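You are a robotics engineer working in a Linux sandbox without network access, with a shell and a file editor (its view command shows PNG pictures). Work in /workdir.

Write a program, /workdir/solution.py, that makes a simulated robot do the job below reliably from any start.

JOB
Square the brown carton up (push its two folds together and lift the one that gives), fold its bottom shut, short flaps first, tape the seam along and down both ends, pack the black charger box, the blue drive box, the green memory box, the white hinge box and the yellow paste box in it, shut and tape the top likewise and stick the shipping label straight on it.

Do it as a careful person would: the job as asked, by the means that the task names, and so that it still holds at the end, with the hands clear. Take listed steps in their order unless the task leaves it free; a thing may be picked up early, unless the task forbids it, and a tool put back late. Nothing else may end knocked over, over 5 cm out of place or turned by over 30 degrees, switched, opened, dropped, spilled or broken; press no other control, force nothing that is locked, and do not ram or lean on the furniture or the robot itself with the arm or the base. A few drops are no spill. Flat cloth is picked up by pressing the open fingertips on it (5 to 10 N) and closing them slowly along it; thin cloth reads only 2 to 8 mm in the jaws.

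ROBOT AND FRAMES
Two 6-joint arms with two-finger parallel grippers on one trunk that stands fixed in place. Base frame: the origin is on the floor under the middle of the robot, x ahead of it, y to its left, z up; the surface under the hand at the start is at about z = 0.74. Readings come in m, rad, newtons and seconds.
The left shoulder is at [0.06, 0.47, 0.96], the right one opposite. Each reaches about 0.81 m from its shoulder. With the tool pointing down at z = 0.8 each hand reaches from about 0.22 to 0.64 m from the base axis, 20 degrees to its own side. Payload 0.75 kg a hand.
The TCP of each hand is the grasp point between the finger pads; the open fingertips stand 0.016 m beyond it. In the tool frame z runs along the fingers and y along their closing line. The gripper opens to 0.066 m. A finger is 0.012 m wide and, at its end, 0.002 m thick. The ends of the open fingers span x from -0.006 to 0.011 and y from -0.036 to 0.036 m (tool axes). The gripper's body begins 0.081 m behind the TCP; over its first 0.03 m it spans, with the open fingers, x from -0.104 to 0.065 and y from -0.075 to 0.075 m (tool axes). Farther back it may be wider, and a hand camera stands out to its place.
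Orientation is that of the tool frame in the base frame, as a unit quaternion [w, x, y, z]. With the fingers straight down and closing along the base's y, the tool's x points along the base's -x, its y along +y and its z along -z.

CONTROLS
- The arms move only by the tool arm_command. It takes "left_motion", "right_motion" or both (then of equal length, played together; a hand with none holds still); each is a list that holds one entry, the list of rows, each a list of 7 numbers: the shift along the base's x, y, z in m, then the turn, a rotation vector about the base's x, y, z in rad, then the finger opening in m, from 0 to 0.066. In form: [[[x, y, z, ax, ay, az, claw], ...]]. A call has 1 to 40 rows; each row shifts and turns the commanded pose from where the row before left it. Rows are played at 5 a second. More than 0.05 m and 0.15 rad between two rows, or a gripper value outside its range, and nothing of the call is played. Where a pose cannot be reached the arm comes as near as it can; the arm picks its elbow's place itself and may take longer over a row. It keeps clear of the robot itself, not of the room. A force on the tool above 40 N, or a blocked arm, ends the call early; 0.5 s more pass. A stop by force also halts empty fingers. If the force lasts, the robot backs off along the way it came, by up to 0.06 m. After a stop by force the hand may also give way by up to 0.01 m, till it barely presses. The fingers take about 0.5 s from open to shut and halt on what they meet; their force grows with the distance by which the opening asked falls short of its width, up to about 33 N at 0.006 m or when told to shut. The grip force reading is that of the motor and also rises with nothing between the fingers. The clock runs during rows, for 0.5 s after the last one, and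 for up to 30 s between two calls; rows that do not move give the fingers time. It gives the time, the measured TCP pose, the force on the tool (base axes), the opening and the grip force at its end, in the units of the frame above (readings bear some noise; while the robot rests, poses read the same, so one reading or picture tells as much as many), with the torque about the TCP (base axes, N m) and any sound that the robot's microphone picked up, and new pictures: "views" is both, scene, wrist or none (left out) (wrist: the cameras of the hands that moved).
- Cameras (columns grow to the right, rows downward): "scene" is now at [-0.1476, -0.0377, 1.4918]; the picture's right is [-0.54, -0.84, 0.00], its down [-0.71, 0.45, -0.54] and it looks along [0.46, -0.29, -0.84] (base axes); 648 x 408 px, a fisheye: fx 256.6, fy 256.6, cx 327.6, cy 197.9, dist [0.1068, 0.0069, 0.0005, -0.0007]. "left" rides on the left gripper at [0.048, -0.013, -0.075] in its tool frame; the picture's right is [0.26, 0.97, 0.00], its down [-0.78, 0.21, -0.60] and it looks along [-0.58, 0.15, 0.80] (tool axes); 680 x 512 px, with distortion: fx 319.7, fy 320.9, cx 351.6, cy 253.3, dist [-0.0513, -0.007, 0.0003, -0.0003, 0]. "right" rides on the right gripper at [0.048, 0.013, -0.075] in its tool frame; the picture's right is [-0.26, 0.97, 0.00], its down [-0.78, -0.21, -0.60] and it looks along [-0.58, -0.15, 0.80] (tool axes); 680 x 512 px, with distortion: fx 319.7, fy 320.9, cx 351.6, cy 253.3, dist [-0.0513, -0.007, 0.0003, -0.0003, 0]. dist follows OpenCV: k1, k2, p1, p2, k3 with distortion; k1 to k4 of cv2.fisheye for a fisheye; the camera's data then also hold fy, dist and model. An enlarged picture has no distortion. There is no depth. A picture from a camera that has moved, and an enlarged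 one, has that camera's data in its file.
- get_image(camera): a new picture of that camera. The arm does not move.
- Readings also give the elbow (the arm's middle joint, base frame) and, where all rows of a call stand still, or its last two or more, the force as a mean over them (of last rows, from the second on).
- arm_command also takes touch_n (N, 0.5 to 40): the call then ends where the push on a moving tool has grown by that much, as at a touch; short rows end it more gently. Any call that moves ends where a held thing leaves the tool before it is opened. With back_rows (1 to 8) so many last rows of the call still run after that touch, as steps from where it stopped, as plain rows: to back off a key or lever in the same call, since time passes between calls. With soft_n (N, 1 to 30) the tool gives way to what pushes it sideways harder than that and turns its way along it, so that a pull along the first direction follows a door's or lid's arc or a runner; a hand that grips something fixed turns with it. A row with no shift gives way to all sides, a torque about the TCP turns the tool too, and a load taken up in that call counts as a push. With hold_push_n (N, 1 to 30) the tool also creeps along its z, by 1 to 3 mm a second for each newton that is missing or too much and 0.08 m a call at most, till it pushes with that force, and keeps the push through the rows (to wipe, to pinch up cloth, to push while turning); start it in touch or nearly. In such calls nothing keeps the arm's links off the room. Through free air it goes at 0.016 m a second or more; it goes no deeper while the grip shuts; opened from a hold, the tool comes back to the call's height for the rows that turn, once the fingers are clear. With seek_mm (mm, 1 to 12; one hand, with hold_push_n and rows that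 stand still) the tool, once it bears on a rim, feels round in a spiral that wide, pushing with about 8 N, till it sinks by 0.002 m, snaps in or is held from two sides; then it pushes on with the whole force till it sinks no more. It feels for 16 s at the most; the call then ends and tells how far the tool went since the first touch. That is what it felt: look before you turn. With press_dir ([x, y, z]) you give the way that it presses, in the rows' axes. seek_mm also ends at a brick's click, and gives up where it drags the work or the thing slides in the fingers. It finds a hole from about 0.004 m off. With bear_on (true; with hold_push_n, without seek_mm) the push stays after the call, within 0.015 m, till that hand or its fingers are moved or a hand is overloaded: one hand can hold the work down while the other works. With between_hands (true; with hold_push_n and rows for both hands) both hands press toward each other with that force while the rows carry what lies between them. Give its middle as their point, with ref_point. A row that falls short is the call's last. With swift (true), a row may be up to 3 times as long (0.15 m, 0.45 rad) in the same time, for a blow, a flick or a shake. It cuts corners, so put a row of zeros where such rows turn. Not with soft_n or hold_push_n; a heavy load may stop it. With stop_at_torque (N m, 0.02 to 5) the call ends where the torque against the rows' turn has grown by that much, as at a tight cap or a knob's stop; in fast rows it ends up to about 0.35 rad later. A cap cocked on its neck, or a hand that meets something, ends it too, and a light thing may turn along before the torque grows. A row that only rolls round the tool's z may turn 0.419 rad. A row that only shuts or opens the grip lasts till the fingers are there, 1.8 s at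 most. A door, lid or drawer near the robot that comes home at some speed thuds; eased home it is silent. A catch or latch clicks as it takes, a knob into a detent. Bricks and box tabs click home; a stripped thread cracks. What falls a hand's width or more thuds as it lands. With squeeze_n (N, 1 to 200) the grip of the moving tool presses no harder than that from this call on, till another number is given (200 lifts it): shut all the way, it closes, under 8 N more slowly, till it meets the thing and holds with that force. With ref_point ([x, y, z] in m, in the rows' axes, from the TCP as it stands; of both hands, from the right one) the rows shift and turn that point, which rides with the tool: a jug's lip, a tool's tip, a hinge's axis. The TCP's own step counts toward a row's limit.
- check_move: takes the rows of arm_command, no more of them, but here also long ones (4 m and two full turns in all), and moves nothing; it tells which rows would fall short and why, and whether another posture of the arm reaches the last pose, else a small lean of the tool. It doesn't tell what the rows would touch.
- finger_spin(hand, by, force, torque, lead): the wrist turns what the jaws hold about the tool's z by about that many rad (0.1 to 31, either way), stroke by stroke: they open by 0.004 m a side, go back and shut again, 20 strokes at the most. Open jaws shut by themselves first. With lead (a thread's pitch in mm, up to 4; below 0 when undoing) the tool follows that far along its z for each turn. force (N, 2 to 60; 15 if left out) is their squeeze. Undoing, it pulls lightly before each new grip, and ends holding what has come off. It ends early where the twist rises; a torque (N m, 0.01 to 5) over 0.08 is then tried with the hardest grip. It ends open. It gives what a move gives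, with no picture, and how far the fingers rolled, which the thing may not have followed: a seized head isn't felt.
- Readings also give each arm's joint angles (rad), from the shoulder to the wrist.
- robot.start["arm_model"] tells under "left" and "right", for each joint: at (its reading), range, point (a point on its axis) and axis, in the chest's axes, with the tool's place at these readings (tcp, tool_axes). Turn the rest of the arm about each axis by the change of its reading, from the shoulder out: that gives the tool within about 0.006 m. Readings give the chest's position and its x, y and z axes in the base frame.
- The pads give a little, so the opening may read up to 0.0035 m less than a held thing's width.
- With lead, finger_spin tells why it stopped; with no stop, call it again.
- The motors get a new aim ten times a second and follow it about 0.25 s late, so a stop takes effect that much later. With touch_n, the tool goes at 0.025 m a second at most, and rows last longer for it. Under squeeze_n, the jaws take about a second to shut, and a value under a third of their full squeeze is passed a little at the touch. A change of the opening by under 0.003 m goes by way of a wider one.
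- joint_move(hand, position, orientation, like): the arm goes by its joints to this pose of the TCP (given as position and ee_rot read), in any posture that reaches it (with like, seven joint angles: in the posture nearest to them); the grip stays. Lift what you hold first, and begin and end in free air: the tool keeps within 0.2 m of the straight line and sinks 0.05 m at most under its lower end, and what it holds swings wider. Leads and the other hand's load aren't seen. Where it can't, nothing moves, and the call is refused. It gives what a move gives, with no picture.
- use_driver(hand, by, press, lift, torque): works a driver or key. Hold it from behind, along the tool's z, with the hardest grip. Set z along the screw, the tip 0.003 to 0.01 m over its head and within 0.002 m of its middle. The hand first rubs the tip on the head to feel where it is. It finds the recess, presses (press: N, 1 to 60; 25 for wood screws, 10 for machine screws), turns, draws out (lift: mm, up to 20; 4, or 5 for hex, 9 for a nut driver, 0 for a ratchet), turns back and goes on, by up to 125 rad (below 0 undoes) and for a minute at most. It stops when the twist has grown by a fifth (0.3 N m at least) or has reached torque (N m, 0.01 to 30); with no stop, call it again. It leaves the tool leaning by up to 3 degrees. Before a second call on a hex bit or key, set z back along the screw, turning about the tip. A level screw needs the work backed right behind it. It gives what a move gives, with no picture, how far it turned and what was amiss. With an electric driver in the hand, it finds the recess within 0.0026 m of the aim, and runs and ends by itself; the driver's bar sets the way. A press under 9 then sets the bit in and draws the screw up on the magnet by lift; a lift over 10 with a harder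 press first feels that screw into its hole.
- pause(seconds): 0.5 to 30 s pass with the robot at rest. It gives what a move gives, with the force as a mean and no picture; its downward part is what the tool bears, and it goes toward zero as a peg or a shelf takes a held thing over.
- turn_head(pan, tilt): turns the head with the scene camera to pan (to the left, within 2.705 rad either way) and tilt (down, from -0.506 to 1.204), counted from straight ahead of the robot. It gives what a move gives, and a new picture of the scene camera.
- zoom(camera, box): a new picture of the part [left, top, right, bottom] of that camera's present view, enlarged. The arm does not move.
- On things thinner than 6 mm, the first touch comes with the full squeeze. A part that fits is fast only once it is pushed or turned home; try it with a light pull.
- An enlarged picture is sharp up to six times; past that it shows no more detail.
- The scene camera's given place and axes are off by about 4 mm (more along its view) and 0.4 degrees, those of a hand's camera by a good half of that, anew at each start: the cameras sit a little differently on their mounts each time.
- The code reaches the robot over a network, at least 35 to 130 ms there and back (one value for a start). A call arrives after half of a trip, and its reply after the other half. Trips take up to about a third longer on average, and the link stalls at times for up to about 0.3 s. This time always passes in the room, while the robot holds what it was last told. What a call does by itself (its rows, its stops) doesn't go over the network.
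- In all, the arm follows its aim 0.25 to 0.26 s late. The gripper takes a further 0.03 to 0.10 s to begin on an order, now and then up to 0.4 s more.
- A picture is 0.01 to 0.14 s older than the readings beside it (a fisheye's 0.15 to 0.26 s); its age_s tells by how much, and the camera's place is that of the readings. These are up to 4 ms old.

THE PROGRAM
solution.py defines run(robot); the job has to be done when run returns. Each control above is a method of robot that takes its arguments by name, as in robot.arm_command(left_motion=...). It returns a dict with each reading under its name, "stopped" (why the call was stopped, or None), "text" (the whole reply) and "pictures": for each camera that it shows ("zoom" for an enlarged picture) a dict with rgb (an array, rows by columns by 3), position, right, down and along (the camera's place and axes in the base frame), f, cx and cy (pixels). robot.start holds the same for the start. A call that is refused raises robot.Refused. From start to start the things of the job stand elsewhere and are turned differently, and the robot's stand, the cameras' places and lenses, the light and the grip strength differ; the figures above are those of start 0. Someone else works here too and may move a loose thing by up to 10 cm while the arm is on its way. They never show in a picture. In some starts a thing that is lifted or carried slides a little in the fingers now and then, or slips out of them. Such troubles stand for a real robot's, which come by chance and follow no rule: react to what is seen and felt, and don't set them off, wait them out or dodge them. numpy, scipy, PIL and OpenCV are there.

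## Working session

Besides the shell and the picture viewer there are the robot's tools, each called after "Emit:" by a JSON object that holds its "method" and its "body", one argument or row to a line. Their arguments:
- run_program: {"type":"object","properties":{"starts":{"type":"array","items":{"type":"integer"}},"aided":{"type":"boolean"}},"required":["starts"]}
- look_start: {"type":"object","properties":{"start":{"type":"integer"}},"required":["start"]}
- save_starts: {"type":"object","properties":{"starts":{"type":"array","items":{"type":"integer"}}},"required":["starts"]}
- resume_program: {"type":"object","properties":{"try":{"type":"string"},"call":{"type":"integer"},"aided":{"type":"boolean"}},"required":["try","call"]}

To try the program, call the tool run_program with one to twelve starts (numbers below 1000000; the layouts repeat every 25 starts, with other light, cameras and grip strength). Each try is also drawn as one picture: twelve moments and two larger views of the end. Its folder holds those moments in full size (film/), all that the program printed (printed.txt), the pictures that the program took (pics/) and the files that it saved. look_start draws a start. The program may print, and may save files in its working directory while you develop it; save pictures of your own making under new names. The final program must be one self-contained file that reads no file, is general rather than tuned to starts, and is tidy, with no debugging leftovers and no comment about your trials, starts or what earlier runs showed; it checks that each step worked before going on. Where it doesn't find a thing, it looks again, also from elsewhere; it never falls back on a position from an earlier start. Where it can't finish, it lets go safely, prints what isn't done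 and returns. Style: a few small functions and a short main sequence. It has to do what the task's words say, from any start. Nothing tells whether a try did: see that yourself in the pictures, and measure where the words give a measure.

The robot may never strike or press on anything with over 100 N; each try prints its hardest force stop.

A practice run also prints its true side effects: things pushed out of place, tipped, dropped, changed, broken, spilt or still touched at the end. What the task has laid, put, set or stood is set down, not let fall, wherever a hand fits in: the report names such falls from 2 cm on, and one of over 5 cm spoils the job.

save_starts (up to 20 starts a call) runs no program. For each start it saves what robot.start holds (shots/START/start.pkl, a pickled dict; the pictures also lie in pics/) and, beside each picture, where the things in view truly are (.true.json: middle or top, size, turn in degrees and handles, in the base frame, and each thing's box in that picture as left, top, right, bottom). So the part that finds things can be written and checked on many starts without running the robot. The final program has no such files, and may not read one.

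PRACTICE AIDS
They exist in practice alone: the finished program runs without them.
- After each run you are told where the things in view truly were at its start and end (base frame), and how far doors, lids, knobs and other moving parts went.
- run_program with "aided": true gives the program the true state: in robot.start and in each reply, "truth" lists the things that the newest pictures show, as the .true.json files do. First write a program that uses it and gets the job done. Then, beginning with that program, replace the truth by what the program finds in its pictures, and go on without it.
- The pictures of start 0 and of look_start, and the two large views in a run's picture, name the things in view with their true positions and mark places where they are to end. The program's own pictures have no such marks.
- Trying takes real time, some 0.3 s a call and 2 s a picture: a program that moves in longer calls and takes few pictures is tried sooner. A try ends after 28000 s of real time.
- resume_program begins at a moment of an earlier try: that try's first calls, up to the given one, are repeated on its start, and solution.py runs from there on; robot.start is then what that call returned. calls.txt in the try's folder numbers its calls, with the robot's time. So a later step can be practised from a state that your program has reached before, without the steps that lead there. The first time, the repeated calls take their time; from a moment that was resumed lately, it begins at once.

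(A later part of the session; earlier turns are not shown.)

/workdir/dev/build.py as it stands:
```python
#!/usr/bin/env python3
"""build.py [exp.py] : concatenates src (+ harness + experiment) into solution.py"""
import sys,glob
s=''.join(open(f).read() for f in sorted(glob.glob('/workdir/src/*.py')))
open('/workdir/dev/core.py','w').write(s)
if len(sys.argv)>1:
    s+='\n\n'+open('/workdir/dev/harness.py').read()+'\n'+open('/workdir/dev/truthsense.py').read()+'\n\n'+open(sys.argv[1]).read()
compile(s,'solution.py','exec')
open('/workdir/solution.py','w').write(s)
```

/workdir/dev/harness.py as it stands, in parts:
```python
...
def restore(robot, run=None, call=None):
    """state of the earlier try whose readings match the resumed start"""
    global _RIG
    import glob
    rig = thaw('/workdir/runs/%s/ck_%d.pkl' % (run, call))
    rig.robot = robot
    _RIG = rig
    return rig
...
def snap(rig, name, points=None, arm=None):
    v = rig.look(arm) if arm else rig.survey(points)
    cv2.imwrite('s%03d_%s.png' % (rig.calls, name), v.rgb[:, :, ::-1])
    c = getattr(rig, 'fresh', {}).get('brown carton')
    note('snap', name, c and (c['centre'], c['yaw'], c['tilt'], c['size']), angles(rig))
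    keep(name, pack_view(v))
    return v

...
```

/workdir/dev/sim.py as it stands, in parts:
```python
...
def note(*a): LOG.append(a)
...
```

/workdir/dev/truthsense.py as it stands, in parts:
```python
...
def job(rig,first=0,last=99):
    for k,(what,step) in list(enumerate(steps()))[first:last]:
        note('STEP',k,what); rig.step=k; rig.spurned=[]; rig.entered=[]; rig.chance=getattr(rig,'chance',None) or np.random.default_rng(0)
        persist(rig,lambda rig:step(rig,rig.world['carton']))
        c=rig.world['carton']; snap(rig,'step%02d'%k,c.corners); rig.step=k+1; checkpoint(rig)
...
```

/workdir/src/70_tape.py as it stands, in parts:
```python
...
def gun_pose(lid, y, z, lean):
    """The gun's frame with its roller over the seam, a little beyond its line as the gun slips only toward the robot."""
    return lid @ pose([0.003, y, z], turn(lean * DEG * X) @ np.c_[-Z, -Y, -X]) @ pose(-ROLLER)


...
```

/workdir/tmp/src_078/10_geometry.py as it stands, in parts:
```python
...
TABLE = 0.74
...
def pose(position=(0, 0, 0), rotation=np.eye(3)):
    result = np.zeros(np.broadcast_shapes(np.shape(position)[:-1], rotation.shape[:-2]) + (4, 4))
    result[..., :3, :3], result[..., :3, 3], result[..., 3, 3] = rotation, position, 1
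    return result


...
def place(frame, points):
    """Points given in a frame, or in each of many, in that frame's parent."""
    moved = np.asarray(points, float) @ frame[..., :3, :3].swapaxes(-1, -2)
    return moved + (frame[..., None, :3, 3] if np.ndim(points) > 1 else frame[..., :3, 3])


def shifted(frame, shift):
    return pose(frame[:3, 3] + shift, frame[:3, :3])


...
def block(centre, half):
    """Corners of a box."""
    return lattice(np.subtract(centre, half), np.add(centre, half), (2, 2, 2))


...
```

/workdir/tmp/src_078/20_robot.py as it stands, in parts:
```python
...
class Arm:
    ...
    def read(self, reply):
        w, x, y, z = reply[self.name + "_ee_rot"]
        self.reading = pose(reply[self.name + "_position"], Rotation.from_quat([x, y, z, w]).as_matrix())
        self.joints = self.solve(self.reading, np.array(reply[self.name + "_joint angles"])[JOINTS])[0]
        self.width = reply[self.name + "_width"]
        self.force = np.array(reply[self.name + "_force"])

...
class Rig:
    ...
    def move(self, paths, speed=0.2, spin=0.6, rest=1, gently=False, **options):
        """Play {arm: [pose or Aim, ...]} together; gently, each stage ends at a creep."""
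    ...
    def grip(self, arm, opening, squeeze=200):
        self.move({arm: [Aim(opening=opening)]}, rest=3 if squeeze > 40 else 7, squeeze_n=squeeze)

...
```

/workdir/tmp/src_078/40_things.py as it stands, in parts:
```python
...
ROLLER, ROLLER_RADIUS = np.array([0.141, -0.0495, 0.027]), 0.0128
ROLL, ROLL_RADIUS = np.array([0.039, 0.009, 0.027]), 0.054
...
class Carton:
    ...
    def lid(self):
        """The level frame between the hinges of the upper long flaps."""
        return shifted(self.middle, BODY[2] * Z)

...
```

```bash
cd /workdir && cat > dev/e.py <<'E'
def main(robot):
    global find_hold
    rig=restore(robot,'078_start114',120); real=find_hold
    def once(rig,play):
        global find_hold
        find_hold=real; R=rig.right; c=rig.world['carton']; start=R.goal
        real(rig,play)
        g=gun_pose(c.lid,-0.215,-0.101+ROLLER_RADIUS+0.002,20)
        rig.move({R:[shifted(g@R.hold,0.06*Z),g@R.hold]},speed=0.05,rest=2)
        rig.grip(R,0.034); up=g@pose(-0.075*X)@R.hold
        rig.move({R:[up]},speed=0.05,rest=2); rig.grip(R,0)
        note('slid width',R.width); snap(rig,'slid',block(place(g,ROLL),0.17))
        rig.move({R:[shifted(up,0.03*Z),shifted(start,0.02*Z)]},speed=0.05,rest=2)
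        real(rig,play)
    find_hold=once
    job(rig,4,5)
E
python3 dev/build.py dev/e.py; cat dev/lg.sh; sed -n 1,80p src/40_things.py | grep -n -i "gun\|roll\|handle"; grep -n "def lose" -A22 src/*.py; grep -n "class Gun" -A32 src/40_things.py
```

```text
#!/bin/bash
# lg.sh run start from to : compact log between calls
cd /workdir; awk -v a=${3:-0} -v b=${4:-9999} '{n=substr($1,2)+0} $1~/^\[[0-9]+\]/ && n>=a && n<=b' runs/$1_start$2/log.txt | grep -vE "\] (way|plan|box|CHECKPOINT|bundle|scan|snap) " | grep -E "${G:-.}" | sed -E "s/ \[[-0-9. ]{20,}\]//g; s/ r[0-9.]+ F/ F/g; s/\[ +/[/g; s/ +/ /g; s/([^0-9])0\./\1./g; s/'//g" | cut -c1-${W:-190}
14:# The tape gun as it lies on its side, x from handle to roller: the middles and sizes of its parts.
15:ROLLER, ROLLER_RADIUS = np.array([0.141, -0.0495, 0.027]), 0.0128
16:ROLL, ROLL_RADIUS = np.array([0.039, 0.009, 0.027]), 0.054
17:HANDLE, HANDLE_HALF = np.array([-0.088, -0.016, 0.027]), np.array([0.065, 0.01, 0.016])
18:GUN_WEIGHT, HANDLE_WIDTH = 4.5, 2 * HANDLE_HALF[1]
19:GUN_OUTLINE = np.vstack([ring(middle + side * 0.027 * Z, radius, count) for side in (-1, 1) for middle, radius, count in
20:                         ((ROLL, ROLL_RADIUS, 12), (ROLLER, ROLLER_RADIUS, 6))]
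21:                        + [lattice(HANDLE - HANDLE_HALF, HANDLE + HANDLE_HALF, (5, 2, 2))])
src/50_finding.py:164:def lose(rig, arm, name, thing, hold):
src/50_finding.py-165-    """Note that a thing, which the hand had at this pose in the thing's frame, lies on the table under it."""
src/50_finding.py-166-    held = arm.pose @ inverse(hold)
src/50_finding.py-167-    thing.frame = level(*held[:2, 3], thing.frame[2, 3], bearing(held[:3, 0]))
src/50_finding.py-168-    rig.world[name] = thing
src/50_finding.py-169-    arm.carry()
src/50_finding.py-170-
src/50_finding.py-171-
src/50_finding.py-172-def approach(rig, name, plans, close=True):
src/50_finding.py-173-    """Bring the hands to a thing and look at it again, with their own cameras first if close; fit the plans to where it is."""
src/50_finding.py-174-    corners = rig.world[name].corners
src/50_finding.py-175-    rig.enter(*plans)
src/50_finding.py-176-    change = locate(rig, name, [plan.arm for plan in plans] * close)
src/50_finding.py-177-    if np.linalg.norm(place(change, corners) - corners, axis=1).max() > 0.015:
src/50_finding.py-178-        raise Failed(f"the {name} is no longer where it was")
src/50_finding.py-179-    return [displaced(plan, change) for plan in plans]
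src/50_finding.py-180-
src/50_finding.py-181-
src/50_finding.py-182-def find_carton(rig, expected, former):
src/50_finding.py-183-    """The carton where it is, shaped as expected or else as before."""
src/50_finding.py-184-    views = [screened(rig, rig.survey(np.vstack([expected.corners, former.corners])), expected)]
src/50_finding.py-185-    seen = expected.look.settle(views, expected.frame)
src/50_finding.py-186-    rig.world["carton"] = expected
124:class Gun:
125-    """The tape gun where it lies."""
126-
127-    look = Look([(Disc(ROLL + 0.024 * Z, 0.0355), "red"), (Disc(ROLL + 0.024 * Z, ROLL_RADIUS), "orange"),
128-                 (Disc(ROLLER + 0.027 * Z, 0.0122), "black"), (Solid(pose(HANDLE), HANDLE_HALF - 0.001), "red")], 0.013)
129-    frame, home, returned = pose(TABLE * Z), pose(), True
130-
131-    @property
132-    def at_home(self):
133-        astray = gap(self.home, self.frame)
134-        return np.linalg.norm(astray[:3]) < 0.025 and abs(astray[5]) < 22 * DEG
135-
136-    @property
137-    def corners(self):
138-        return place(self.frame, GUN_OUTLINE)
139-
140-    def distance(self, points):
141-        local = place(inverse(self.frame), points)
142-        rounds = [np.maximum(np.linalg.norm((local - middle)[..., :2], axis=-1) - radius, local[..., 2] - 0.06)
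143-                  for middle, radius in ((ROLL, ROLL_RADIUS), (ROLLER - [0.015, -0.008, 0], 0.03))]
144-        return np.min(rounds + [Solid(pose(HANDLE), HANDLE_HALF).distance(local)], axis=0)
145-
146-
147-class Clutter:
148-    """Whatever else stands on the table, from a map of its heights on every sixth point of the table's grid."""
149-
150-    def __init__(self, heights):
151-        self.cell = 6 * GRAIN
152-        free = heights[..., None] <= np.arange(50) * self.cell
153-        self.room = (ndimage.distance_transform_edt(free) - 0.5).astype(np.float32) * self.cell
154-
155-    def distance(self, points):
156-        cells = np.moveaxis((points - TABLE_GRID[0, 0]) / self.cell, -1, 0)
```

Emit:
{"method": "resume_program", "body": {
  "try": "078_start114",
  "call": 120,
  "aided": true
}}

```text
start 114: the program ran to its end; ended at 406 s after 73 calls; force stops 0; side effects: none; picture: runs/085_start114/film.png
truly, at the start (base frame, m): brown carton middle [0.34, -0.037, 0.742], turned -83.0 degrees; black charger box middle [0.239, 0.226, 0.758], turned -118.0 degrees; brown carton inside top [0.295, -0.043, 0.833], turned -83.0 degrees; blue drive box middle [0.342, 0.178, 0.751], turned 110.0 degrees; green memory box middle [0.642, 0.194, 0.749], turned -142.0 degrees; white hinge box middle [0.581, 0.049, 0.754], turned -47.0 degrees; yellow paste box middle [0.583, -0.236, 0.751], turned 111.0 degrees; shipping label middle [0.447, 0.189, 0.815], turned -99.0 degrees; brown carton back wall middle [0.363, -0.215, 0.752], turned to 178.0 degrees (shut 90.0, open 0.0); brown carton left wall middle [0.336, -0.007, 0.749], turned to 2.0 degrees (shut 90.0, open 0.0); brown carton front bottom flap middle [0.244, -0.049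, 0.742], turned to 0.0 degrees (shut 90.0, open 0.0); brown carton back bottom flap middle [0.267, -0.228, 0.752], turned to 0.0 degrees (shut 90.0, open 0.0); label feeder middle [0.469, 0.186, 0.777], turned -99.0 degrees; brown carton left bottom flap middle [0.244, -0.019, 0.749], turned to 0.0 degrees (shut 90.0, open 0.0); brown carton front top flap middle [0.435, -0.024, 0.742], turned to 0.0 degrees (shut 90.0, open 0.0); brown carton back top flap middle [0.458, -0.203, 0.752], turned to 0.0 degrees (shut 90.0, open 0.0)
truly, at the end (base frame, m): brown carton middle [0.303, -0.209, 0.881], turned -54.0 degrees; black charger box middle [0.239, 0.226, 0.758], turned -118.0 degrees; brown carton inside top [0.377, -0.156, 0.926], turned -54.0 degrees; blue drive box middle [0.342, 0.178, 0.751], turned 110.0 degrees; green memory box middle [0.642, 0.194, 0.749], turned -142.0 degrees; white hinge box middle [0.581, 0.049, 0.754], turned -47.0 degrees; yellow paste box middle [0.583, -0.236, 0.751], turned 111.0 degrees; shipping label middle [0.447, 0.189, 0.815], turned -99.0 degrees; brown carton front bottom flap middle [0.332, -0.188, 0.96], turned to 52.9 degrees (shut 90.0, open 0.0); brown carton right bottom flap middle [0.425, -0.219, 0.925], turned to 94.1 degrees (shut 90.0, open 0.0); brown carton right wall middle [0.45, -0.257, 0.881], turned to 87.9 degrees (shut 90.0, open 0.0); lithium cell middle [0.334, 0.477, 0.755], turned -90.0 degrees; lithium cell middle [0.372, 0.477, 0.755], turned 90.0 degrees; lithium cell middle [0.296, 0.477, 0.755], turned -90.0 degrees; lithium cell middle [0.41, 0.477, 0.755], turned 90.0 degrees; lithium cell middle [0.448, 0.477, 0.755], turned -90.0 degrees
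truly, parts that move: brown carton back wall turns from 90 (shut) to 0 (open) degrees: 178 at the start, 45 to 178 on the way, 92.1 at the end; brown carton left wall turns from 90 (shut) to 0 (open) degrees: 2 at the start, 2 to 135 on the way, 87.9 at the end; brown carton front bottom flap turns from 90 (shut) to 0 (open) degrees: 0 at the start, 0 to 90.4 on the way, 52.9 at the end; brown carton back bottom flap turns from 90 (shut) to 0 (open) degrees: 0 at the start, 0 to 90.4 on the way, 52.9 at the end; brown carton left bottom flap turns from 90 (shut) to 0 (open) degrees: 0 at the start, 0 to 147.8 on the way, 90.2 at the end; brown carton front top flap turns from 90 (shut) to 0 (open) degrees: 0 at the start, -1.4 to 1 on the way, 0.1 at the end; brown carton back top flap turns from 90 (shut) to 0 (open) degrees: 0 at the start, 0 to 2.4 on the way, 0.9 at the end; brown carton left top flap turns from 90 (shut) to 0 (open) degrees: 0 at the start, 0 to 0 on the way, -0 at the end
Trying again, as the tape gun is not to be seen.
Trying again, as the tape gun is no longer where it was.
Trying again, as the tape gun is not to be seen.
Trying again, as the tape gun is not to be seen.
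Trying again, as the arms have no room to work.
Trying again, as the arms have no room to work.
ERR step 4 call 193 the arms have no room to work ['tape_seam', 'make_ready', 'move_carton', 'make_room']
```

```bash
cd /workdir && cp tmp/solution_079.py solution.py; dev/lg.sh 085 114 120 175 | head -70; ls runs/085_start114/pics | tr '\n' ' '; cat dev/mont.py
```

```text
[120] STEP 4 tape the bottom
[121] SEE carton h .09 .42 moved 0 0 0 .0 err -2 3 0 .2 lean .0 {fbf: 53.1, rbf: 94.4, rw: 87.9}
[122] SEE tape h .15 .52 moved -1 -0 0 .1 err ?
[123] t268 R p[.383 -.419 .857] e[1 0 -1] F[-4 -1 0] w45.3 
[124] SEE tape h .13 .50 moved 0 0 0 .1 err 0 -1 0 .7
[125] t271 R p[.381 -.418 .757] e[-1 0 -1] F[-1 -1 2] w45.3 
[126] t274 R p[.381 -.417 .757] e[-1 2 -1] F[0 0 5] w20.9 {squeeze_n: 22}
[127] t277 R p[.381 -.418 .976] e[-1 1 -2] F[1 -1 -6] w19.3 
[128] t278 R p[.381 -.417 .977] e[-1 1 -1] F[-1 0 -6] w19.5 {squeeze_n: 200}
[129] SEE carton h .09 .42 moved -0 -0 0 .0 err -2 3 0 .2 lean .0 {rw: 87.9, rbf: 94.4, fbf: 53.1, bbf: 53.1, ftf: .0, lbf: 90.4, bw: 92.1}
[130] t286 R p[.602 -.437 1.068] e[1 -2 -2] F[-4 0 -4] w19.5 
[131] t292 L p[.354 -.127 1.031] e[-1 -1 3] F[-2 8 -2] w65.8 
[133] SEE carton lh .10 .42 moved -1 1 0 .2 err -3 4 0 .0 lean .0 {lbf: 90.4, fbf: 53.1, bbf: 53.1, lw: 87.9, rbf: 94.4, bw: 92.1, rw: 87.9}
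[134] SEE held h .14 .37 moved -1 1 -0 .4 err ?
[135] t295 R p[.598 -.428 1.021] e[-1 1 -4] F[0 0 -3] w19.5 
[136] t297 R p[.599 -.429 1.021] e[0 0 -4] F[1 0 0] w34.3 {squeeze_n: 200}
[137] t299 R p[.613 -.447 1.1 ] e[-1 3 4] F[-6 2 -1] w34.3 
[138] t301 R p[.613 -.447 1.1 ] e[-1 3 4] F[-2 1 -1] w.0 {squeeze_n: 200}
[138] slid width .0
[140] t304 R p[.599 -.434 1.099] e[-2 1 9] F[6 0 1] w.0 
[141] SEE held h -.13 .00 moved 0 -1 -1 .7 err ?
[142] t305 L p[.355 -.128 1.032] e[0 0 0] F[0 1 -1] w65.8 R p[.599 -.434 1.099] e[-2 1 9] F[6 -1 1] w.0 
[143] t306 L p[.355 -.128 1.032] e[0 0 0] F[0 0 -1] w65.8 R p[.598 -.434 1.1 ] e[-1 1 1] F[0 -1 -2] w.0 
[144] t308 L p[.355 -.128 1.032] e[0 0 0] F[0 -1 -1] w65.8 {squeeze_n: 200}
[145] t309 L p[.344 -.111 1.083] e[1 0 0] F[0 0 -2] w65.8 
[146] t311 R p[.599 -.434 1.203] e[0 0 4] F[-4 2 -1] w.0 
[147] t316 L p[.349 .495 1.117] e[3 -1 1] F[2 0 2] w65.8 
[148] t317 R p[.6 -.435 1.201] e[1 0 2] F[3 0 3] w44.7 {squeeze_n: 200}
[149] t319 R p[.558 -.427 1.283] e[-41 7 -36] F[4 -1 2] w44.7 
[150] t322 R p[.341 -.503 1.118] e[-4 -1 2] F[2 -2 2] w65.4 
[151] SEE tape h .03 .25 moved -34 -49 0 39.8 err ?
[152] t325 R p[.548 -.38 .934] e[-3 0 -1] F[-7 0 -1] w65.4 
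[154] t328 R p[.347 -.502 1.118] e[3 1 1] F[3 0 2] w65.4 
[154] SEE tape hr .04 .24 moved -29 -32 0 19.5 err ?
[155] t333 R p[.562 -.426 .935] e[1 2 1] F[-5 0 0] w65.4 
[157] t336 R p[.346 -.503 1.115] e[1 0 -1] F[3 0 2] w65.4 
[157] SEE tape hrr -.01 .18 moved -28 -32 0 21.3 err ?
[158] t340 R p[.585 -.346 .934] e[0 0 -1] F[-7 -2 -2] w65.4 
[160] t343 R p[.349 -.502 1.115] e[4 0 -1] F[2 1 3] w65.4 
[160] SEE tape hrrr -.11 .11 moved -88 -19 0 4.6 err ?
[160] TROUBLE the tape gun is not to be seen
[161] SEE tape h .04 .36 moved -101 59 0 6.1 err ?
[162] t348 R p[.534 -.403 .856] e[0 1 -2] F[-4 -1 1] w44.4 
[163] SEE tape h .03 .33 moved 9 12 0 5.6 err -61 120 0 8.4
[163] TROUBLE the tape gun is no longer where it was
[164] t349 L p[.347 .495 1.116] e[1 -1 1] F[1 0 0] w65.8 R p[.534 -.403 .856] e[-1 0 0] F[-2 0 0] w44.6 
[165] t350 R p[.534 -.403 .856] e[0 0 0] F[1 -1 0] w56.7 {squeeze_n: 200}
[166] t352 R p[.534 -.404 .917] e[0 0 1] F[0 0 -2] w56.6 
[167] t355 R p[.346 -.503 1.119] e[1 0 2] F[3 1 3] w65.8 
[168] SEE tape h .03 .31 moved 13 11 0 6.2 err ?
[169] t358 R p[.422 -.314 1.05 ] e[-1 1 1] F[-4 -2 -2] w65.8 
[171] t360 R p[.345 -.502 1.115] e[0 1 -1] F[3 0 3] w65.8 
[171] SEE tape hr .00 .18 moved 70 -117 0 7.4 err ?
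[172] t364 R p[.47 -.377 .99 ] e[0 2 -1] F[-4 -2 -1] w65.8 
[174] t368 R p[.345 -.502 1.116] e[0 0 -1] F[1 1 1] w65.8 
[174] SEE tape hrr .02 .21 moved 61 -122 0 27.0 err ?
[175] t372 R p[.522 -.309 .94 ] e[-2 1 0] F[-5 -1 -2] w65.8 
148_zoom.json 148_zoom.png 149_zoom.json 149_zoom.png 150_zoom.json 150_zoom.png 152_zoom.json 152_zoom.png 158_zoom.json 158_zoom.png 162_left.json 162_left.png 163_zoom.json 163_zoom.png 164_zoom.json 164_zoom.png 169_zoom.json 169_zoom.png 171_zoom.json 171_zoom.png 182_zoom.json 182_zoom.png 185_right.json 185_right.png 188_right.json 188_right.png 191_right.json 191_right.png 194_zoom.json 194_zoom.png 196_zoom.json 196_zoom.png 201_zoom.json 201_zoom.png 203_right.json 203_right.png 207_right.json 207_right.png 210_right.json 210_right.png 212_zoom.json 212_zoom.png 214_right.json 214_right.png 218_right.json 218_right.png 221_right.json 221_right.png 223_zoom.json 223_zoom.png 224_zoom.json 224_zoom.png 225_zoom.json 225_zoom.png 226_zoom.json 226_zoom.png 227_zoom.json 227_zoom.png 228_zoom.json 228_zoom.png #!/usr/bin/env python3
"""mont.py out cols scale files..."""
import sys,cv2,numpy as np,os
out,cols,sc=sys.argv[1],int(sys.argv[2]),float(sys.argv[3])
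ims=[]
for f in sys.argv[4:]:
    im=cv2.imread(f); im=cv2.resize(im,None,fx=sc,fy=sc,interpolation=cv2.INTER_AREA if sc<1 else cv2.INTER_CUBIC)
    cv2.putText(im,os.path.basename(f)[:-4],(3,14),0,0.5,(0,255,255),1); ims.append(im)
H=max(i.shape[0] for i in ims); W=max(i.shape[1] for i in ims)
rows=(len(ims)+cols-1)//cols
M=np.zeros((rows*H,cols*W,3),np.uint8)
for k,i in enumerate(ims): M[k//cols*H:k//cols*H+i.shape[0],k%cols*W:k%cols*W+i.shape[1]]=i
cv2.imwrite(out,M)
```

View /workdir/runs/085_start114/film.png

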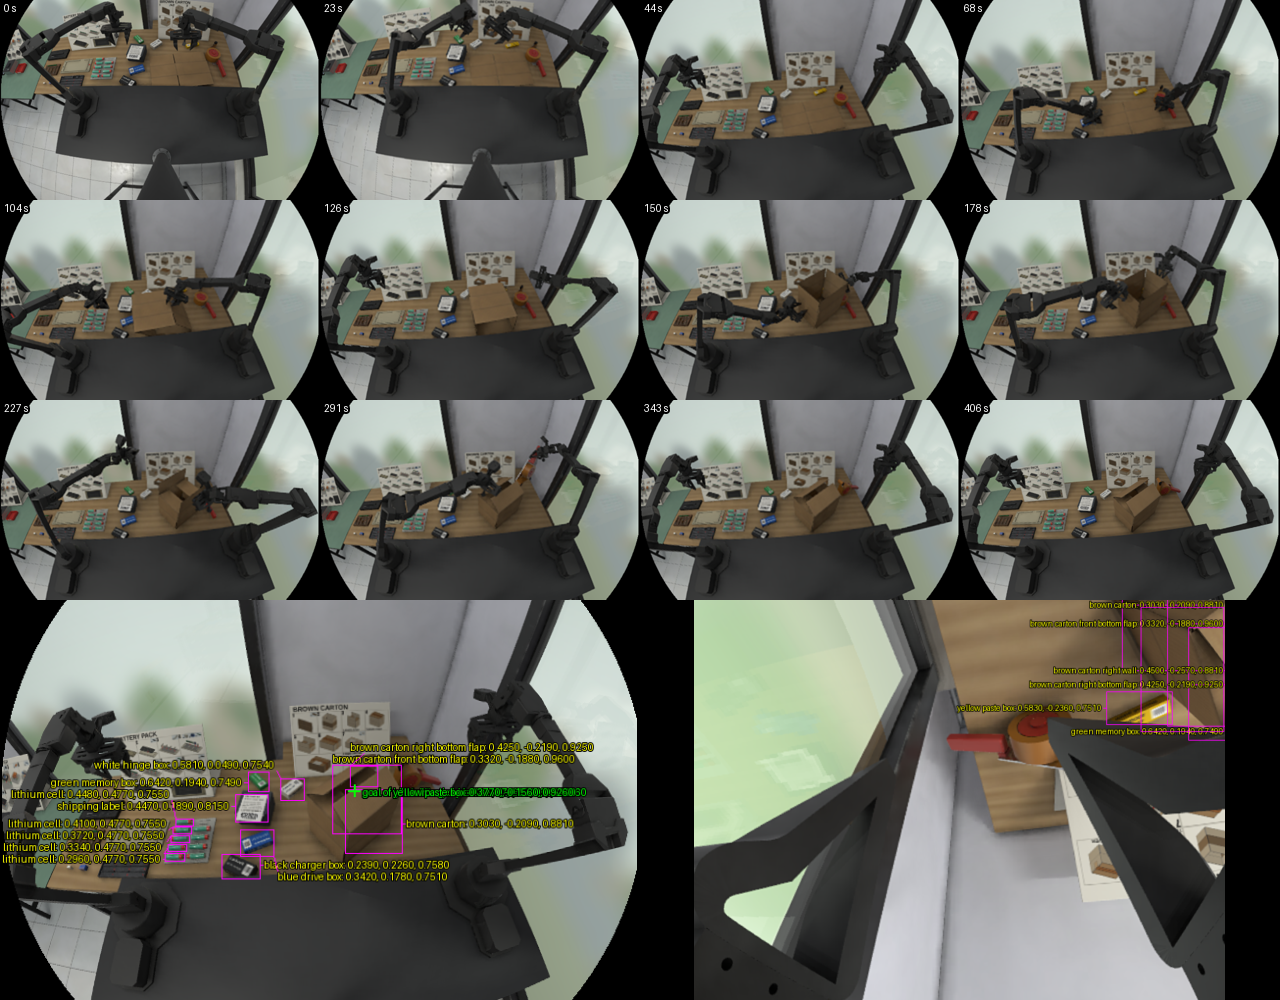

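```bash
cd /workdir && python3 - <<'E'
s=open('dev/e.py').read()
s=s.replace("gun_pose(c.lid,-0.215,-0.101+ROLLER_RADIUS+0.002,20)","gun_pose(c.lid,-0.225,TABLE-c.lid[2,3]+ROLLER_RADIUS+0.002,-15)").replace("0.034","0.024").replace("shifted(g@R.hold,0.06*Z)","shifted(g@R.hold,0.15*Z)").replace("shifted(up,0.03*Z)","shifted(up,0.08*Z)")
open('dev/e.py','w').write(s)
E
python3 dev/build.py dev/e.py
```

```text
(no output)
```

Emit:
{"method": "resume_program", "body": {
  "try": "078_start114",
  "call": 120,
  "aided": true
}}

```text
start 114: the program ran to its end; ended at 568 s after 104 calls; force stops 0; side effects: none; picture: runs/086_start114/film.png
truly, at the start (base frame, m): brown carton middle [0.34, -0.037, 0.742], turned -83.0 degrees; black charger box middle [0.239, 0.226, 0.758], turned -118.0 degrees; brown carton inside top [0.295, -0.043, 0.833], turned -83.0 degrees; blue drive box middle [0.342, 0.178, 0.751], turned 110.0 degrees; green memory box middle [0.642, 0.194, 0.749], turned -142.0 degrees; white hinge box middle [0.581, 0.049, 0.754], turned -47.0 degrees; yellow paste box middle [0.583, -0.236, 0.751], turned 111.0 degrees; shipping label middle [0.447, 0.189, 0.815], turned -99.0 degrees; brown carton back wall middle [0.363, -0.215, 0.752], turned to 178.0 degrees (shut 90.0, open 0.0); brown carton left wall middle [0.336, -0.007, 0.749], turned to 2.0 degrees (shut 90.0, open 0.0); brown carton front bottom flap middle [0.244, -0.049, 0.742], turned to 0.0 degrees (shut 90.0, open 0.0); brown carton back bottom flap middle [0.267, -0.228, 0.752], turned to 0.0 degrees (shut 90.0, open 0.0); label feeder middle [0.469, 0.186, 0.777], turned -99.0 degrees; brown carton left bottom flap middle [0.244, -0.019,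 0.749], turned to 0.0 degrees (shut 90.0, open 0.0); brown carton front top flap middle [0.435, -0.024, 0.742], turned to 0.0 degrees (shut 90.0, open 0.0); brown carton back top flap middle [0.458, -0.203, 0.752], turned to 0.0 degrees (shut 90.0, open 0.0)
truly, at the end (base frame, m): brown carton middle [0.322, -0.237, 0.881], turned -55.0 degrees; black charger box middle [0.239, 0.226, 0.758], turned -118.0 degrees; brown carton inside top [0.397, -0.184, 0.926], turned -55.0 degrees; blue drive box middle [0.342, 0.178, 0.751], turned 110.0 degrees; green memory box middle [0.642, 0.194, 0.749], turned -142.0 degrees; white hinge box middle [0.581, 0.049, 0.754], turned -47.0 degrees; yellow paste box middle [0.583, -0.236, 0.751], turned 111.0 degrees; shipping label middle [0.447, 0.189, 0.815], turned -99.0 degrees; brown carton front bottom flap middle [0.352, -0.216, 0.96], turned to 53.1 degrees (shut 90.0, open 0.0); brown carton right bottom flap middle [0.444, -0.248, 0.925], turned to 94.4 degrees (shut 90.0, open 0.0); brown carton right wall middle [0.469, -0.287, 0.881], turned to 87.9 degrees (shut 90.0, open 0.0); lithium cell middle [0.334, 0.477, 0.755], turned -90.0 degrees; lithium cell middle [0.372, 0.477, 0.755], turned 90.0 degrees; lithium cell middle [0.296, 0.477, 0.755], turned -90.0 degrees; lithium cell middle [0.41, 0.477, 0.755], turned 90.0 degrees; lithium cell middle [0.448, 0.477, 0.755], turned -90.0 degrees
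truly, parts that move: brown carton back wall turns from 90 (shut) to 0 (open) degrees: 178 at the start, 92.1 to 178 on the way, 92.1 at the end; brown carton left wall turns from 90 (shut) to 0 (open) degrees: 2 at the start, 2 to 87.9 on the way, 87.9 at the end; brown carton front bottom flap turns from 90 (shut) to 0 (open) degrees: 0 at the start, 0 to 54.5 on the way, 53.1 at the end; brown carton back bottom flap turns from 90 (shut) to 0 (open) degrees: 0 at the start, 0 to 53.1 on the way, 53.1 at the end; brown carton left bottom flap turns from 90 (shut) to 0 (open) degrees: 0 at the start, 0 to 90.4 on the way, 90.3 at the end; brown carton front top flap turns from 90 (shut) to 0 (open) degrees: 0 at the start, 0 to 0 on the way, 0 at the end; brown carton back top flap turns from 90 (shut) to 0 (open) degrees: 0 at the start, 0 to 0.9 on the way, 0.9 at the end; brown carton right bottom flap turns from 90 (shut) to 0 (open) degrees: 94.4 at the start, 94.4 to 94.4 on the way, 94.4 at the end
Trying again, as the tape gun does not lie where it belongs.
Trying again, as the tape gun's handle is not between the fingers.
Trying again, as the tape gun's handle is not between the fingers.
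Trying again, as the tape gun's handle is not between the fingers.
Trying again, as the tape gun's handle is not between the fingers.
Trying again, as the tape gun's handle is not between the fingers.
ERR step 4 call 224 the tape gun's handle is not between the fingers ['persist', '<lambda>', 'tape_seam', 'take_gun']
```

```bash
cd /workdir && cp tmp/solution_079.py solution.py; dev/lg.sh 086 114 134 170 | head -50; python3 dev/mont.py tmp/a.png 4 0.7 $(ls runs/086_start114/pics/*zoom.png | sed -n 7,14p)
```

```text
[134] SEE held h .14 .37 moved -1 -3 -2 1.0 err ?
[135] t299 R p[.533 -.338 .96 ] e[-2 1 -2] F[1 0 0] w19.3 
[136] t301 R p[.534 -.339 .96 ] e[-1 0 -2] F[-2 1 1] w24.8 {squeeze_n: 200}
[137] t302 R p[.534 -.334 .982] e[11 -11 -52] F[0 0 3] w25.1 stopped in row 4 (right hand): the held thing left the tool; the commanded pose is now the measured one
[138] t304 L p[.355 -.129 1.032] e[0 -2 4] F[0 0 0] w65.8 R p[.535 -.335 .982] e[1 -1 0] F[0 0 -3] w24.9 
[139] t304 L p[.355 -.128 1.032] e[0 0 0] F[1 -1 0] w65.8 R p[.535 -.335 .982] e[1 -1 0] F[0 1 -3] w24.8 
[140] t305 L p[.355 -.128 1.032] e[0 0 0] F[0 -1 0] w65.8 R p[.535 -.334 .982] e[0 1 0] F[-1 1 -4] w24.8 
[141] t306 L p[.355 -.128 1.032] e[0 0 0] F[1 -1 0] w65.8 {squeeze_n: 200}
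[142] t308 L p[.344 -.11 1.084] e[1 1 1] F[0 -2 -2] w65.8 
[143] t309 R p[.536 -.334 1.008] e[1 1 -74] F[2 1 1] w24.1 stopped in row 4 (right hand): the held thing left the tool; the commanded pose is now the measured one
[144] t310 L p[.344 -.11 1.085] e[1 1 2] F[-1 2 -1] w65.8 R p[.536 -.335 1.008] e[0 -1 -1] F[0 0 -2] w24.1 
[145] t312 R p[.536 -.333 1.009] e[1 1 1] F[0 1 0] w44.7 {squeeze_n: 200}
[146] t313 R p[.535 -.338 1.13 ] e[0 -4 2] F[0 0 -3] w44.6 
[147] t318 L p[.353 .495 1.102] e[8 -1 -14] F[3 0 2] w65.8 
[148] t320 R p[.344 -.503 1.116] e[-1 -1 -1] F[2 0 1] w65.5 
[149] SEE tape h .07 .34 moved 65 -93 0 18.5 err ?
[149] TROUBLE the tape gun does not lie where it belongs
[150] SEE tape h .07 .34 moved 0 -0 0 .0 err ?
[151] t328 R p[.564 -.428 .859] e[3 3 1] F[-6 0 0] w44.9 
[152] SEE tape h .04 .27 moved 88 38 0 36.5 err 17 64 0 134.7
[153] t336 R p[.586 -.445 .935] e[0 1 0] F[-9 0 -2] w65.9 
[155] t344 R p[.562 -.431 .858] e[0 -1 0] F[4 1 -1] w44.9 
[155] SEE tape hr .11 .37 moved 0 3 0 4.4 err -70 29 0 175.6
[156] t348 R p[.563 -.423 .758] e[0 1 0] F[-2 0 1] w44.9 
[157] t351 R p[.563 -.422 .758] e[-1 1 0] F[-2 0 2] w.0 {squeeze_n: 22}
[157] TROUBLE the tape guns handle is not between the fingers
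[158] t352 L p[.351 .495 1.101] e[6 0 -14] F[2 1 0] w65.8 R p[.562 -.422 .758] e[-1 0 0] F[-2 0 -2] w.0 
[159] t354 R p[.563 -.422 .758] e[0 0 0] F[0 0 -1] w12.1 {squeeze_n: 200}
[160] t355 R p[.564 -.422 .818] e[1 0 1] F[-1 0 -2] w12.1 
[161] t362 R p[.345 -.503 1.118] e[0 0 1] F[3 0 1] w65.5 
[162] SEE tape h .07 .35 moved 1 1 0 2.0 err ?
[163] t369 R p[.565 -.421 .859] e[-1 0 1] F[-5 0 0] w44.3 
[164] SEE tape h .04 .28 moved 89 44 0 38.8 err 19 74 0 138.8
[165] t377 R p[.586 -.444 .934] e[0 -1 0] F[-6 0 -1] w65.6 
[167] t384 R p[.566 -.421 .857] e[0 -1 -1] F[7 0 -2] w44.2 
[167] SEE tape hr .10 .34 moved -1 -1 0 2.5 err -71 29 0 175.1
[168] t388 R p[.563 -.424 .757] e[0 0 -1] F[0 0 2] w44.2 
[169] t391 R p[.562 -.425 .756] e[-1 -1 -2] F[-2 0 2] w.3 {squeeze_n: 22}
[169] TROUBLE the tape guns handle is not between the fingers
[170] t392 L p[.35 .496 1.102] e[5 0 -14] F[0 0 0] w65.8 R p[.561 -.425 .756] e[-1 0 0] F[-2 0 -1] w.2 
```

View /workdir/tmp/a.png

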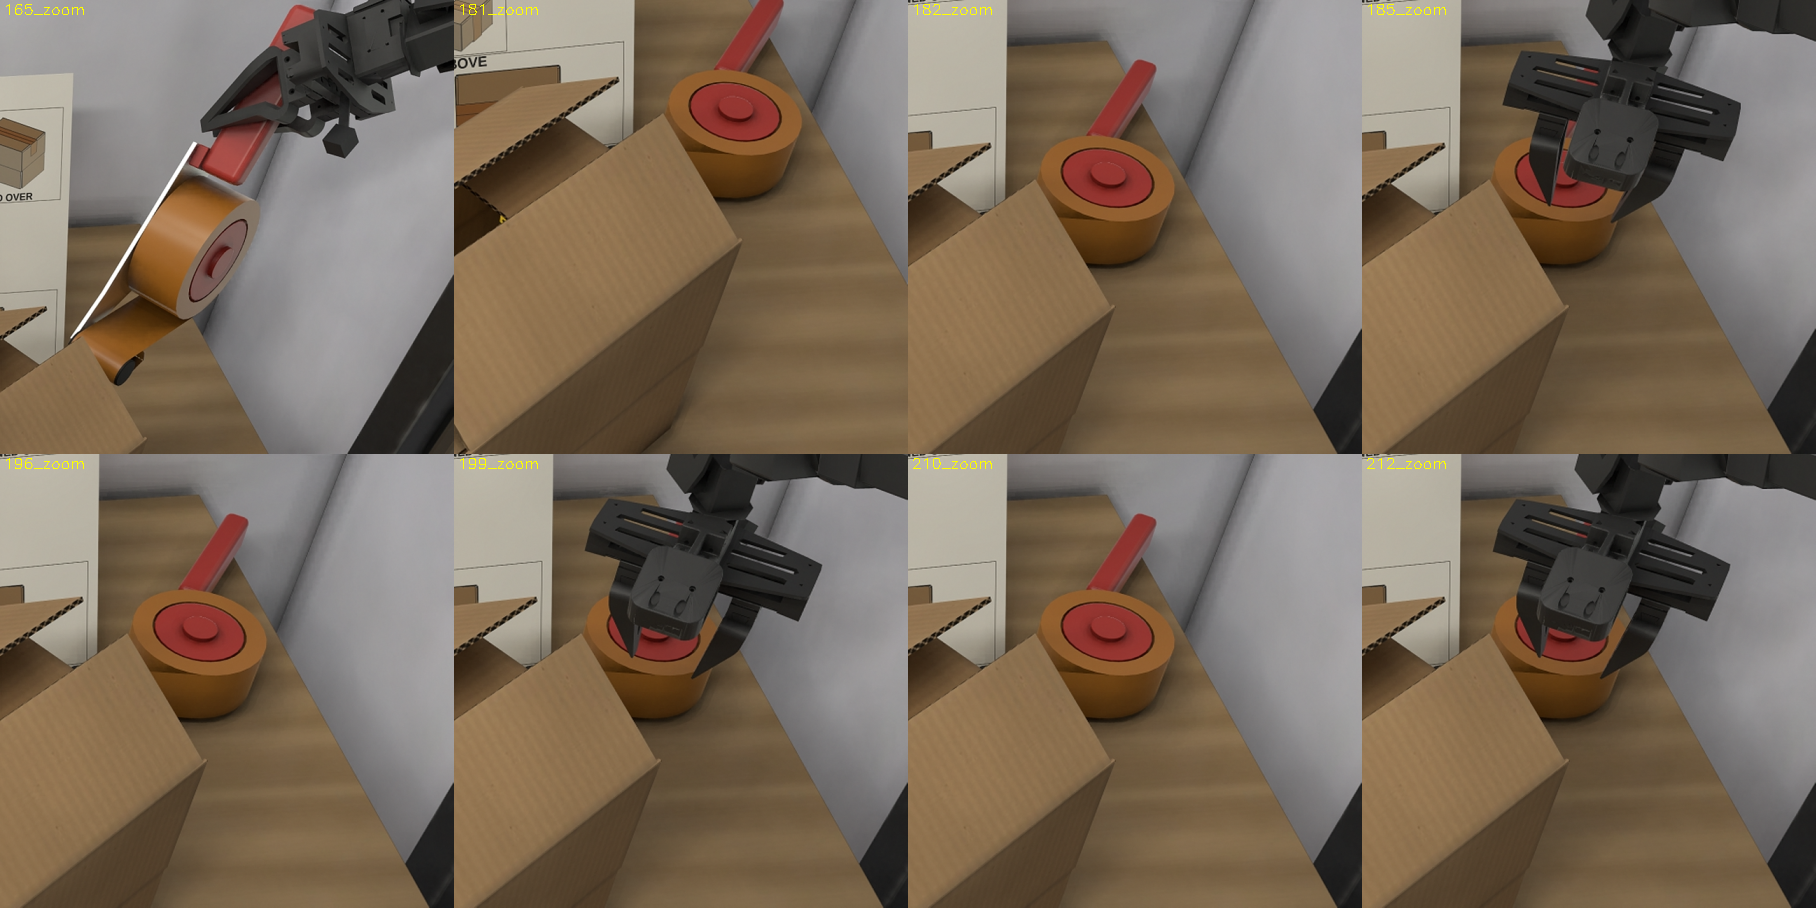

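```bash
cd /workdir && sed -n 1,165p src/50_finding.py; grep -n "    def " src/35_seeing.py; grep -n "def settle" -A16 src/35_seeing.py;  grep -n "def search" -A24 src/35_seeing.py; grep -n "^def sure" -A4 src/*.py
```

```text
# ---------------------------------------------------------------- finding things

def spots_round(middle, radius):
    """Points on a fine grid in a level disc."""
    spots = lattice(middle - [radius, radius, 0], middle + [radius, radius, 0], [int(radius / 0.0035)] * 2 + [1])
    return spots[np.linalg.norm(spots - middle, axis=1) < radius]


def sure(seen):
    return seen.share > 0.3 and seen.score > 0.03


def bare_table(view):
    """Where the panorama shows wood, shiny patches included, and where it shows something else."""
    brown = tinted(view.tones, *TINTS["wood"]) > 0.5
    smooth = np.linalg.norm(np.gradient(view.tones, axis=(0, 1)), axis=(0, 3)) < 0.04
    patches, count = ndimage.label(smooth)
    wood = brown | smooth & (ndimage.mean(brown, patches, np.arange(count + 1)) > 0.6)[patches]
    other = ndimage.binary_opening(~wood & np.isfinite(view.tones[..., 0]), np.ones((7, 7)))
    other = ndimage.binary_fill_holes(np.pad(other, ((0, 1), (0, 0)), constant_values=True))[:-1]
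    return wood & ~other, other


def stands_free(view, box, frame):
    """How much bare table shows round a box."""
    rim = place(frame, lattice(-box.half - [0.012, 0.012, 0], box.half + [0.012, 0.012, 0], (12, 8, 1)))
    bare = tinted(tones_of(view, rim[~Solid(frame, box.half + 0.004).hides(view.eye, rim)]), *TINTS["brown"])
    return np.nansum(bare) / (np.isfinite(bare).sum() + 1)


def scan_for(rig, view, name, thing, tint, mark, middle, radius, yaw):
    """Find a thing in the panorama, at those spots round a middle that have its colour at a mark."""
    spots, wood = spots_round(np.r_[middle[:2], thing.frame[2, 3]], radius), bare_table(view)[0]
    near = lambda found, size: view.sample(spots[None] + mark, cv2.blur(np.float32(found), (int(size / GRAIN),) * 2))[0]
    likely = (near(tinted(view.tones, *TINTS[tint]) > 0.5, 0.06) > 0.08) & (near(wood, 0.12) > 0.15)
    likely &= np.minimum(*(reach(arm, spots) for arm in rig.arms)) < 0.79
    worth = lambda seen: seen.score * (stands_free(view, thing, seen.frame) ** 2 if name in BOXES else 1)
    best = max(thing.look.search([view], spots[likely], (-yaw, yaw), 10 if name in BOXES else 4) if likely.any() else [], key=worth, default=None)
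    note("scan", name, best and best.score, best and best.share)
    thing.frame, rig.world[name] = best.frame if best else shifted(thing.frame, middle * [1, 1, 0]), thing
    return bool(best) and sure(best)


def map_clutter(rig, view):
    """Note the table's edges, the wall on its right, and all on it that is neither bare wood nor a thing of the job.

    What hides the table to its far end is a board that leans back; all else is low."""
    wood, other, grid = (part[::6, ::6] for part in (*bare_table(view), TABLE_GRID))
    right = np.argmax(wood[:45].mean(0) > 0.25)
    front = np.argmax(wood[:, right:90].mean(1) > 0.15)
    other[:front + 2], other[:, :right + 4] = False, False
    other &= ~ndimage.binary_dilation(np.isnan(view.tones[::6, ::6, 0]))
    hiding = other & np.logical_and.accumulate(~wood[::-1])[::-1]
    boards = np.logical_or.accumulate(ndimage.binary_propagation(hiding, np.ones((1, 3)), other))
    rig.zone = np.array([grid[front, right, :2], [0.75, 0.6]])
    slopes = 6 * GRAIN * np.tan(62 * DEG) * ndimage.grey_closing(np.cumsum(boards, 0), (1, 9))
    rig.world["clutter"] = Clutter(np.maximum(0.035 * other, slopes))
    rig.world["wall"] = Solid(pose([0.5, grid[0, right, 1] - 0.61, 1]), [1, 0.5, 1])


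def scan(rig):
    """Find the flat carton, and round it all else that the job needs."""
    view, carton = rig.panorama(), Carton(pose(TABLE * Z), lean=FLAT)
    doubtful = [] if scan_for(rig, view, "carton", carton, "brown", 0 * Z, np.array([0.41, -0.15, 0]), 0.24, 0.7) else ["carton"]
    middle = carton.frame[:3, 3]
    wanted = [("label feeder", new_feeder(), "white", LABEL_SEAT, middle + 0.2 * Y, 0.35, 1.1),
              ("tape gun", Gun(), "red", ROLL + 0.024 * Z, middle - 0.4 * Y, 0.25, 0.9)]
    wanted += [(name, new_box(name), name.split()[0], BOXES[name][2] / 2 * Z, middle, 0.47, np.pi / 2)
               for name in sorted(BOXES, key=lambda name: name.startswith(("black", "white")))]
    for name, thing, *hints in wanted:
        doubtful += [] if scan_for(rig, view, name, thing, *hints) else [name]
        view.hide(thing.corners)
    map_clutter(rig, view)
    behind = rig.world["label feeder"].middle + 0.1 * heading(bearing(rig.world["label feeder"].middle - view.eye))
    for name in doubtful:
        try:
            locate(rig, name)
        except Failed:
            rig.world[name].frame[:2, 3] = behind[:2]
            locate(rig, name)


def screened(rig, view, thing):
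    """A picture with those things of the job blanked out that stand nearer to its camera than this one."""
    distance = lambda thing: np.linalg.norm((thing.corners.mean(0) - view.eye)[:2])
    for name in ("carton", "label feeder", "tape gun", *BOXES):
        other = rig.world.get(name, thing)
        if distance(other) < distance(thing) and view.shows(other.corners, -900).all():
            view.hide(other.corners)
    return view


def plan_lookout(rig, arm, point, swings):
    """The hand's camera looks at a point from a way off."""
    def run(swing, tilt, distance):
        toward = heading(bearing(point - arm.shoulder) + swing * DEG)
        axes = slanted(tilt, toward, np.cross(Z, toward))
        return [pose(point - axes @ place(arm.seat, [0, -0.15 * distance, distance]), axes)]

    return rig.plan(arm, run, OPEN, swing=swings, tilt=(-10, 10, -25, 25), distance=(0.26, 0.32, 0.38))


def glance(rig, plan):
    """A picture from where a plan begins; the arm then goes back."""
    before = plan.arm.plan, plan.arm.opening
    rig.enter(plan)
    view = rig.look(plan.arm)
    rig.travel(plan.arm, *before)
    return view


def outlooks(rig, thing, hands):
    """More and more pictures of a thing: of these hands, of the head and other hands, and then from elsewhere."""
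    middle, corners = thing.corners.mean(0), thing.corners
    views = [screened(rig, rig.look(arm), thing) for arm in hands if arm.faces(middle)]
    if views:
        yield views
    views += [screened(rig, rig.look(arm), thing) for arm in rig.arms if arm not in hands and arm.faces(middle)]
    views += [screened(rig, rig.survey(np.vstack([corners, block(middle, [0.14, 0.14, 0])])), thing)]
    yield views
    for swings, arm in itertools.product(((0, 25, -25), (60, 45), (-60, -45)), rig.arms):
        plan = plan_lookout(rig, arm, middle, swings)
        if sound([plan]) and not len(arm.carried) and not arm.push.any():
            views.append(screened(rig, glance(rig, plan), thing))
            yield views


def sight(views, thing, swing):
    """The best sighting of a thing where it was, or else round about and turned by up to a swing; the nearer the likelier."""
    look, yaw = thing.look, bearing(thing.frame[:3, 0])
    best = look.settle(views, thing.frame)
    if best.share > look.trust:
        return best
    return max(best, *look.search(views, spots_round(thing.frame[:3, 3], 0.13), (yaw - swing, yaw + swing)),
               key=lambda seen: seen.score / (1 + look.inertia * np.linalg.norm(gap(thing.frame, seen.frame)[:2])))


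def sight_box(views, name, box):
    """The best sighting of a box; its shape is changed if it has tipped on to its side or back."""
    best, tipped = sight(views, box, np.pi / 2), new_box(name, on_its_side=box.half[2] < box.half[1])
    tipped.frame = shifted(best.frame if sure(best) else box.frame, (tipped.half[2] - box.half[2]) * Z)
    other = tipped.look.fit(views, tipped.frame, [0.008, 0.012, 0, 0, 0, 0.15]) if sure(best) else sight(views, tipped, np.pi / 2)
    if other.share > 0.42 and other.score > max(0.1, 1.17 * best.score):
        box.half, box.look, best = tipped.half, tipped.look, other
        note("tipped", name, box.half)
    return best


def locate(rig, name, hands=()):
    """Look for a thing, note where it is, and give the change of its frame."""
    thing = rig.world[name]
    for views in outlooks(rig, thing, hands):
        best = sight_box(views, name, thing) if name in BOXES else sight(views, thing, 0.6)
        witness(rig, name, best, views)
        as_expected = best.share > 0.45 and np.linalg.norm(gap(thing.frame, best.frame)[:2]) < 0.012
        if sure(best) and (as_expected or not all(view.arm for view in views)):
            change, thing.frame = best.frame @ inverse(thing.frame), best.frame
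            return change
    raise Failed(f"the {name} is not to be seen")


def lose(rig, arm, name, thing, hold):
    """Note that a thing, which the hand had at this pose in the thing's frame, lies on the table under it."""
27:    def __init__(self, parts, step, wanted=lambda pairs: pairs):
34:    def evidence(self, view, frame, frames, width):
48:    def score(self, views, frame, frames, width):
52:    def fit(self, views, frame, spread, leash=0.0, pivot=np.eye(4)):
66:    def judge(self, views, frame, width=0.0015):
70:    def search(self, views, spots, yaws, count=4):
79:    def settle(self, views, frame):
88:    def settle(self, views, frame):
96:    def __init__(self, half, tint):
100:    def judge(self, views, frame, width=0.0015):
79:    def settle(self, views, frame):
80-        return self.fit(views, frame, [0.005, 0.005, 0, 0, 0, 0.6 * self.stride])
81-
82-
83-class PrintedLook(Look):
84-    """Lines of print can pass for edges, so the best place is also sought farther round."""
85-
86-    trust, inertia = 0.55, 1
87-
88:    def settle(self, views, frame):
89-        near = super().settle(views, frame)
90-        return max(near, self.fit(views, near.frame, [0.02, 0.012, 0, 0, 0, 0.08]), key=lambda seen: seen.score)
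91-
92-
93-class BoxLook(PrintedLook):
94-    """A box shows its colour on its top, too; but for the white one, the print takes up part of that."""
95-
96-    def __init__(self, half, tint):
97-        super().__init__([(Solid(pose(), half), {"white": "pale", "black": "dark"}.get(tint, tint))], 0.01)
98-        self.top, self.tint = lattice(half * [-0.8, -0.75, 1], half * [0.8, 0.75, 1], (12, 6, 1)), tint
99-
100-    def judge(self, views, frame, width=0.0015):
101-        found = np.hstack([tinted(tones_of(view, place(frame, self.top)), *TINTS[self.tint]) for view in views])
102-        filled = (np.nansum(found) + 8) / (np.isfinite(found).sum() + 8) / {"white": 0.88, "black": 0.48}.get(self.tint, 0.56)
103-        return Sighting(*min(1, filled) ** 2 * np.array(super().judge(views, frame, width)[:2]), frame)
104-
70:    def search(self, views, spots, yaws, count=4):
71-        """Sightings of the likeliest few level frames, well apart, of those at these spots and turns."""
72-        yaws = np.arange(*yaws, self.stride)
73-        scores = np.array([self.score(views, level(*spots.mean(0), yaw), pose(spots, turn(yaw * Z)), 0.005) for yaw in yaws])
74-        for _ in range(count):
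75-            k, best = np.unravel_index(scores.argmax(), scores.shape)
76-            yield self.settle(views, level(*spots[best], yaws[k]))
77-            scores[np.ix_(np.abs(yaws - yaws[k]) < 2.5 * self.stride, np.linalg.norm(spots - spots[best], axis=1) < 0.025)] = -1
78-
79-    def settle(self, views, frame):
80-        return self.fit(views, frame, [0.005, 0.005, 0, 0, 0, 0.6 * self.stride])
81-
82-
83-class PrintedLook(Look):
84-    """Lines of print can pass for edges, so the best place is also sought farther round."""
85-
86-    trust, inertia = 0.55, 1
87-
88-    def settle(self, views, frame):
89-        near = super().settle(views, frame)
90-        return max(near, self.fit(views, near.frame, [0.02, 0.012, 0, 0, 0, 0.08]), key=lambda seen: seen.score)
91-
92-
93-class BoxLook(PrintedLook):
94-    """A box shows its colour on its top, too; but for the white one, the print takes up part of that."""
src/50_finding.py:11:def sure(seen):
src/50_finding.py-12-    return seen.share > 0.3 and seen.score > 0.03
src/50_finding.py-13-
src/50_finding.py-14-
src/50_finding.py-15-def bare_table(view):
```

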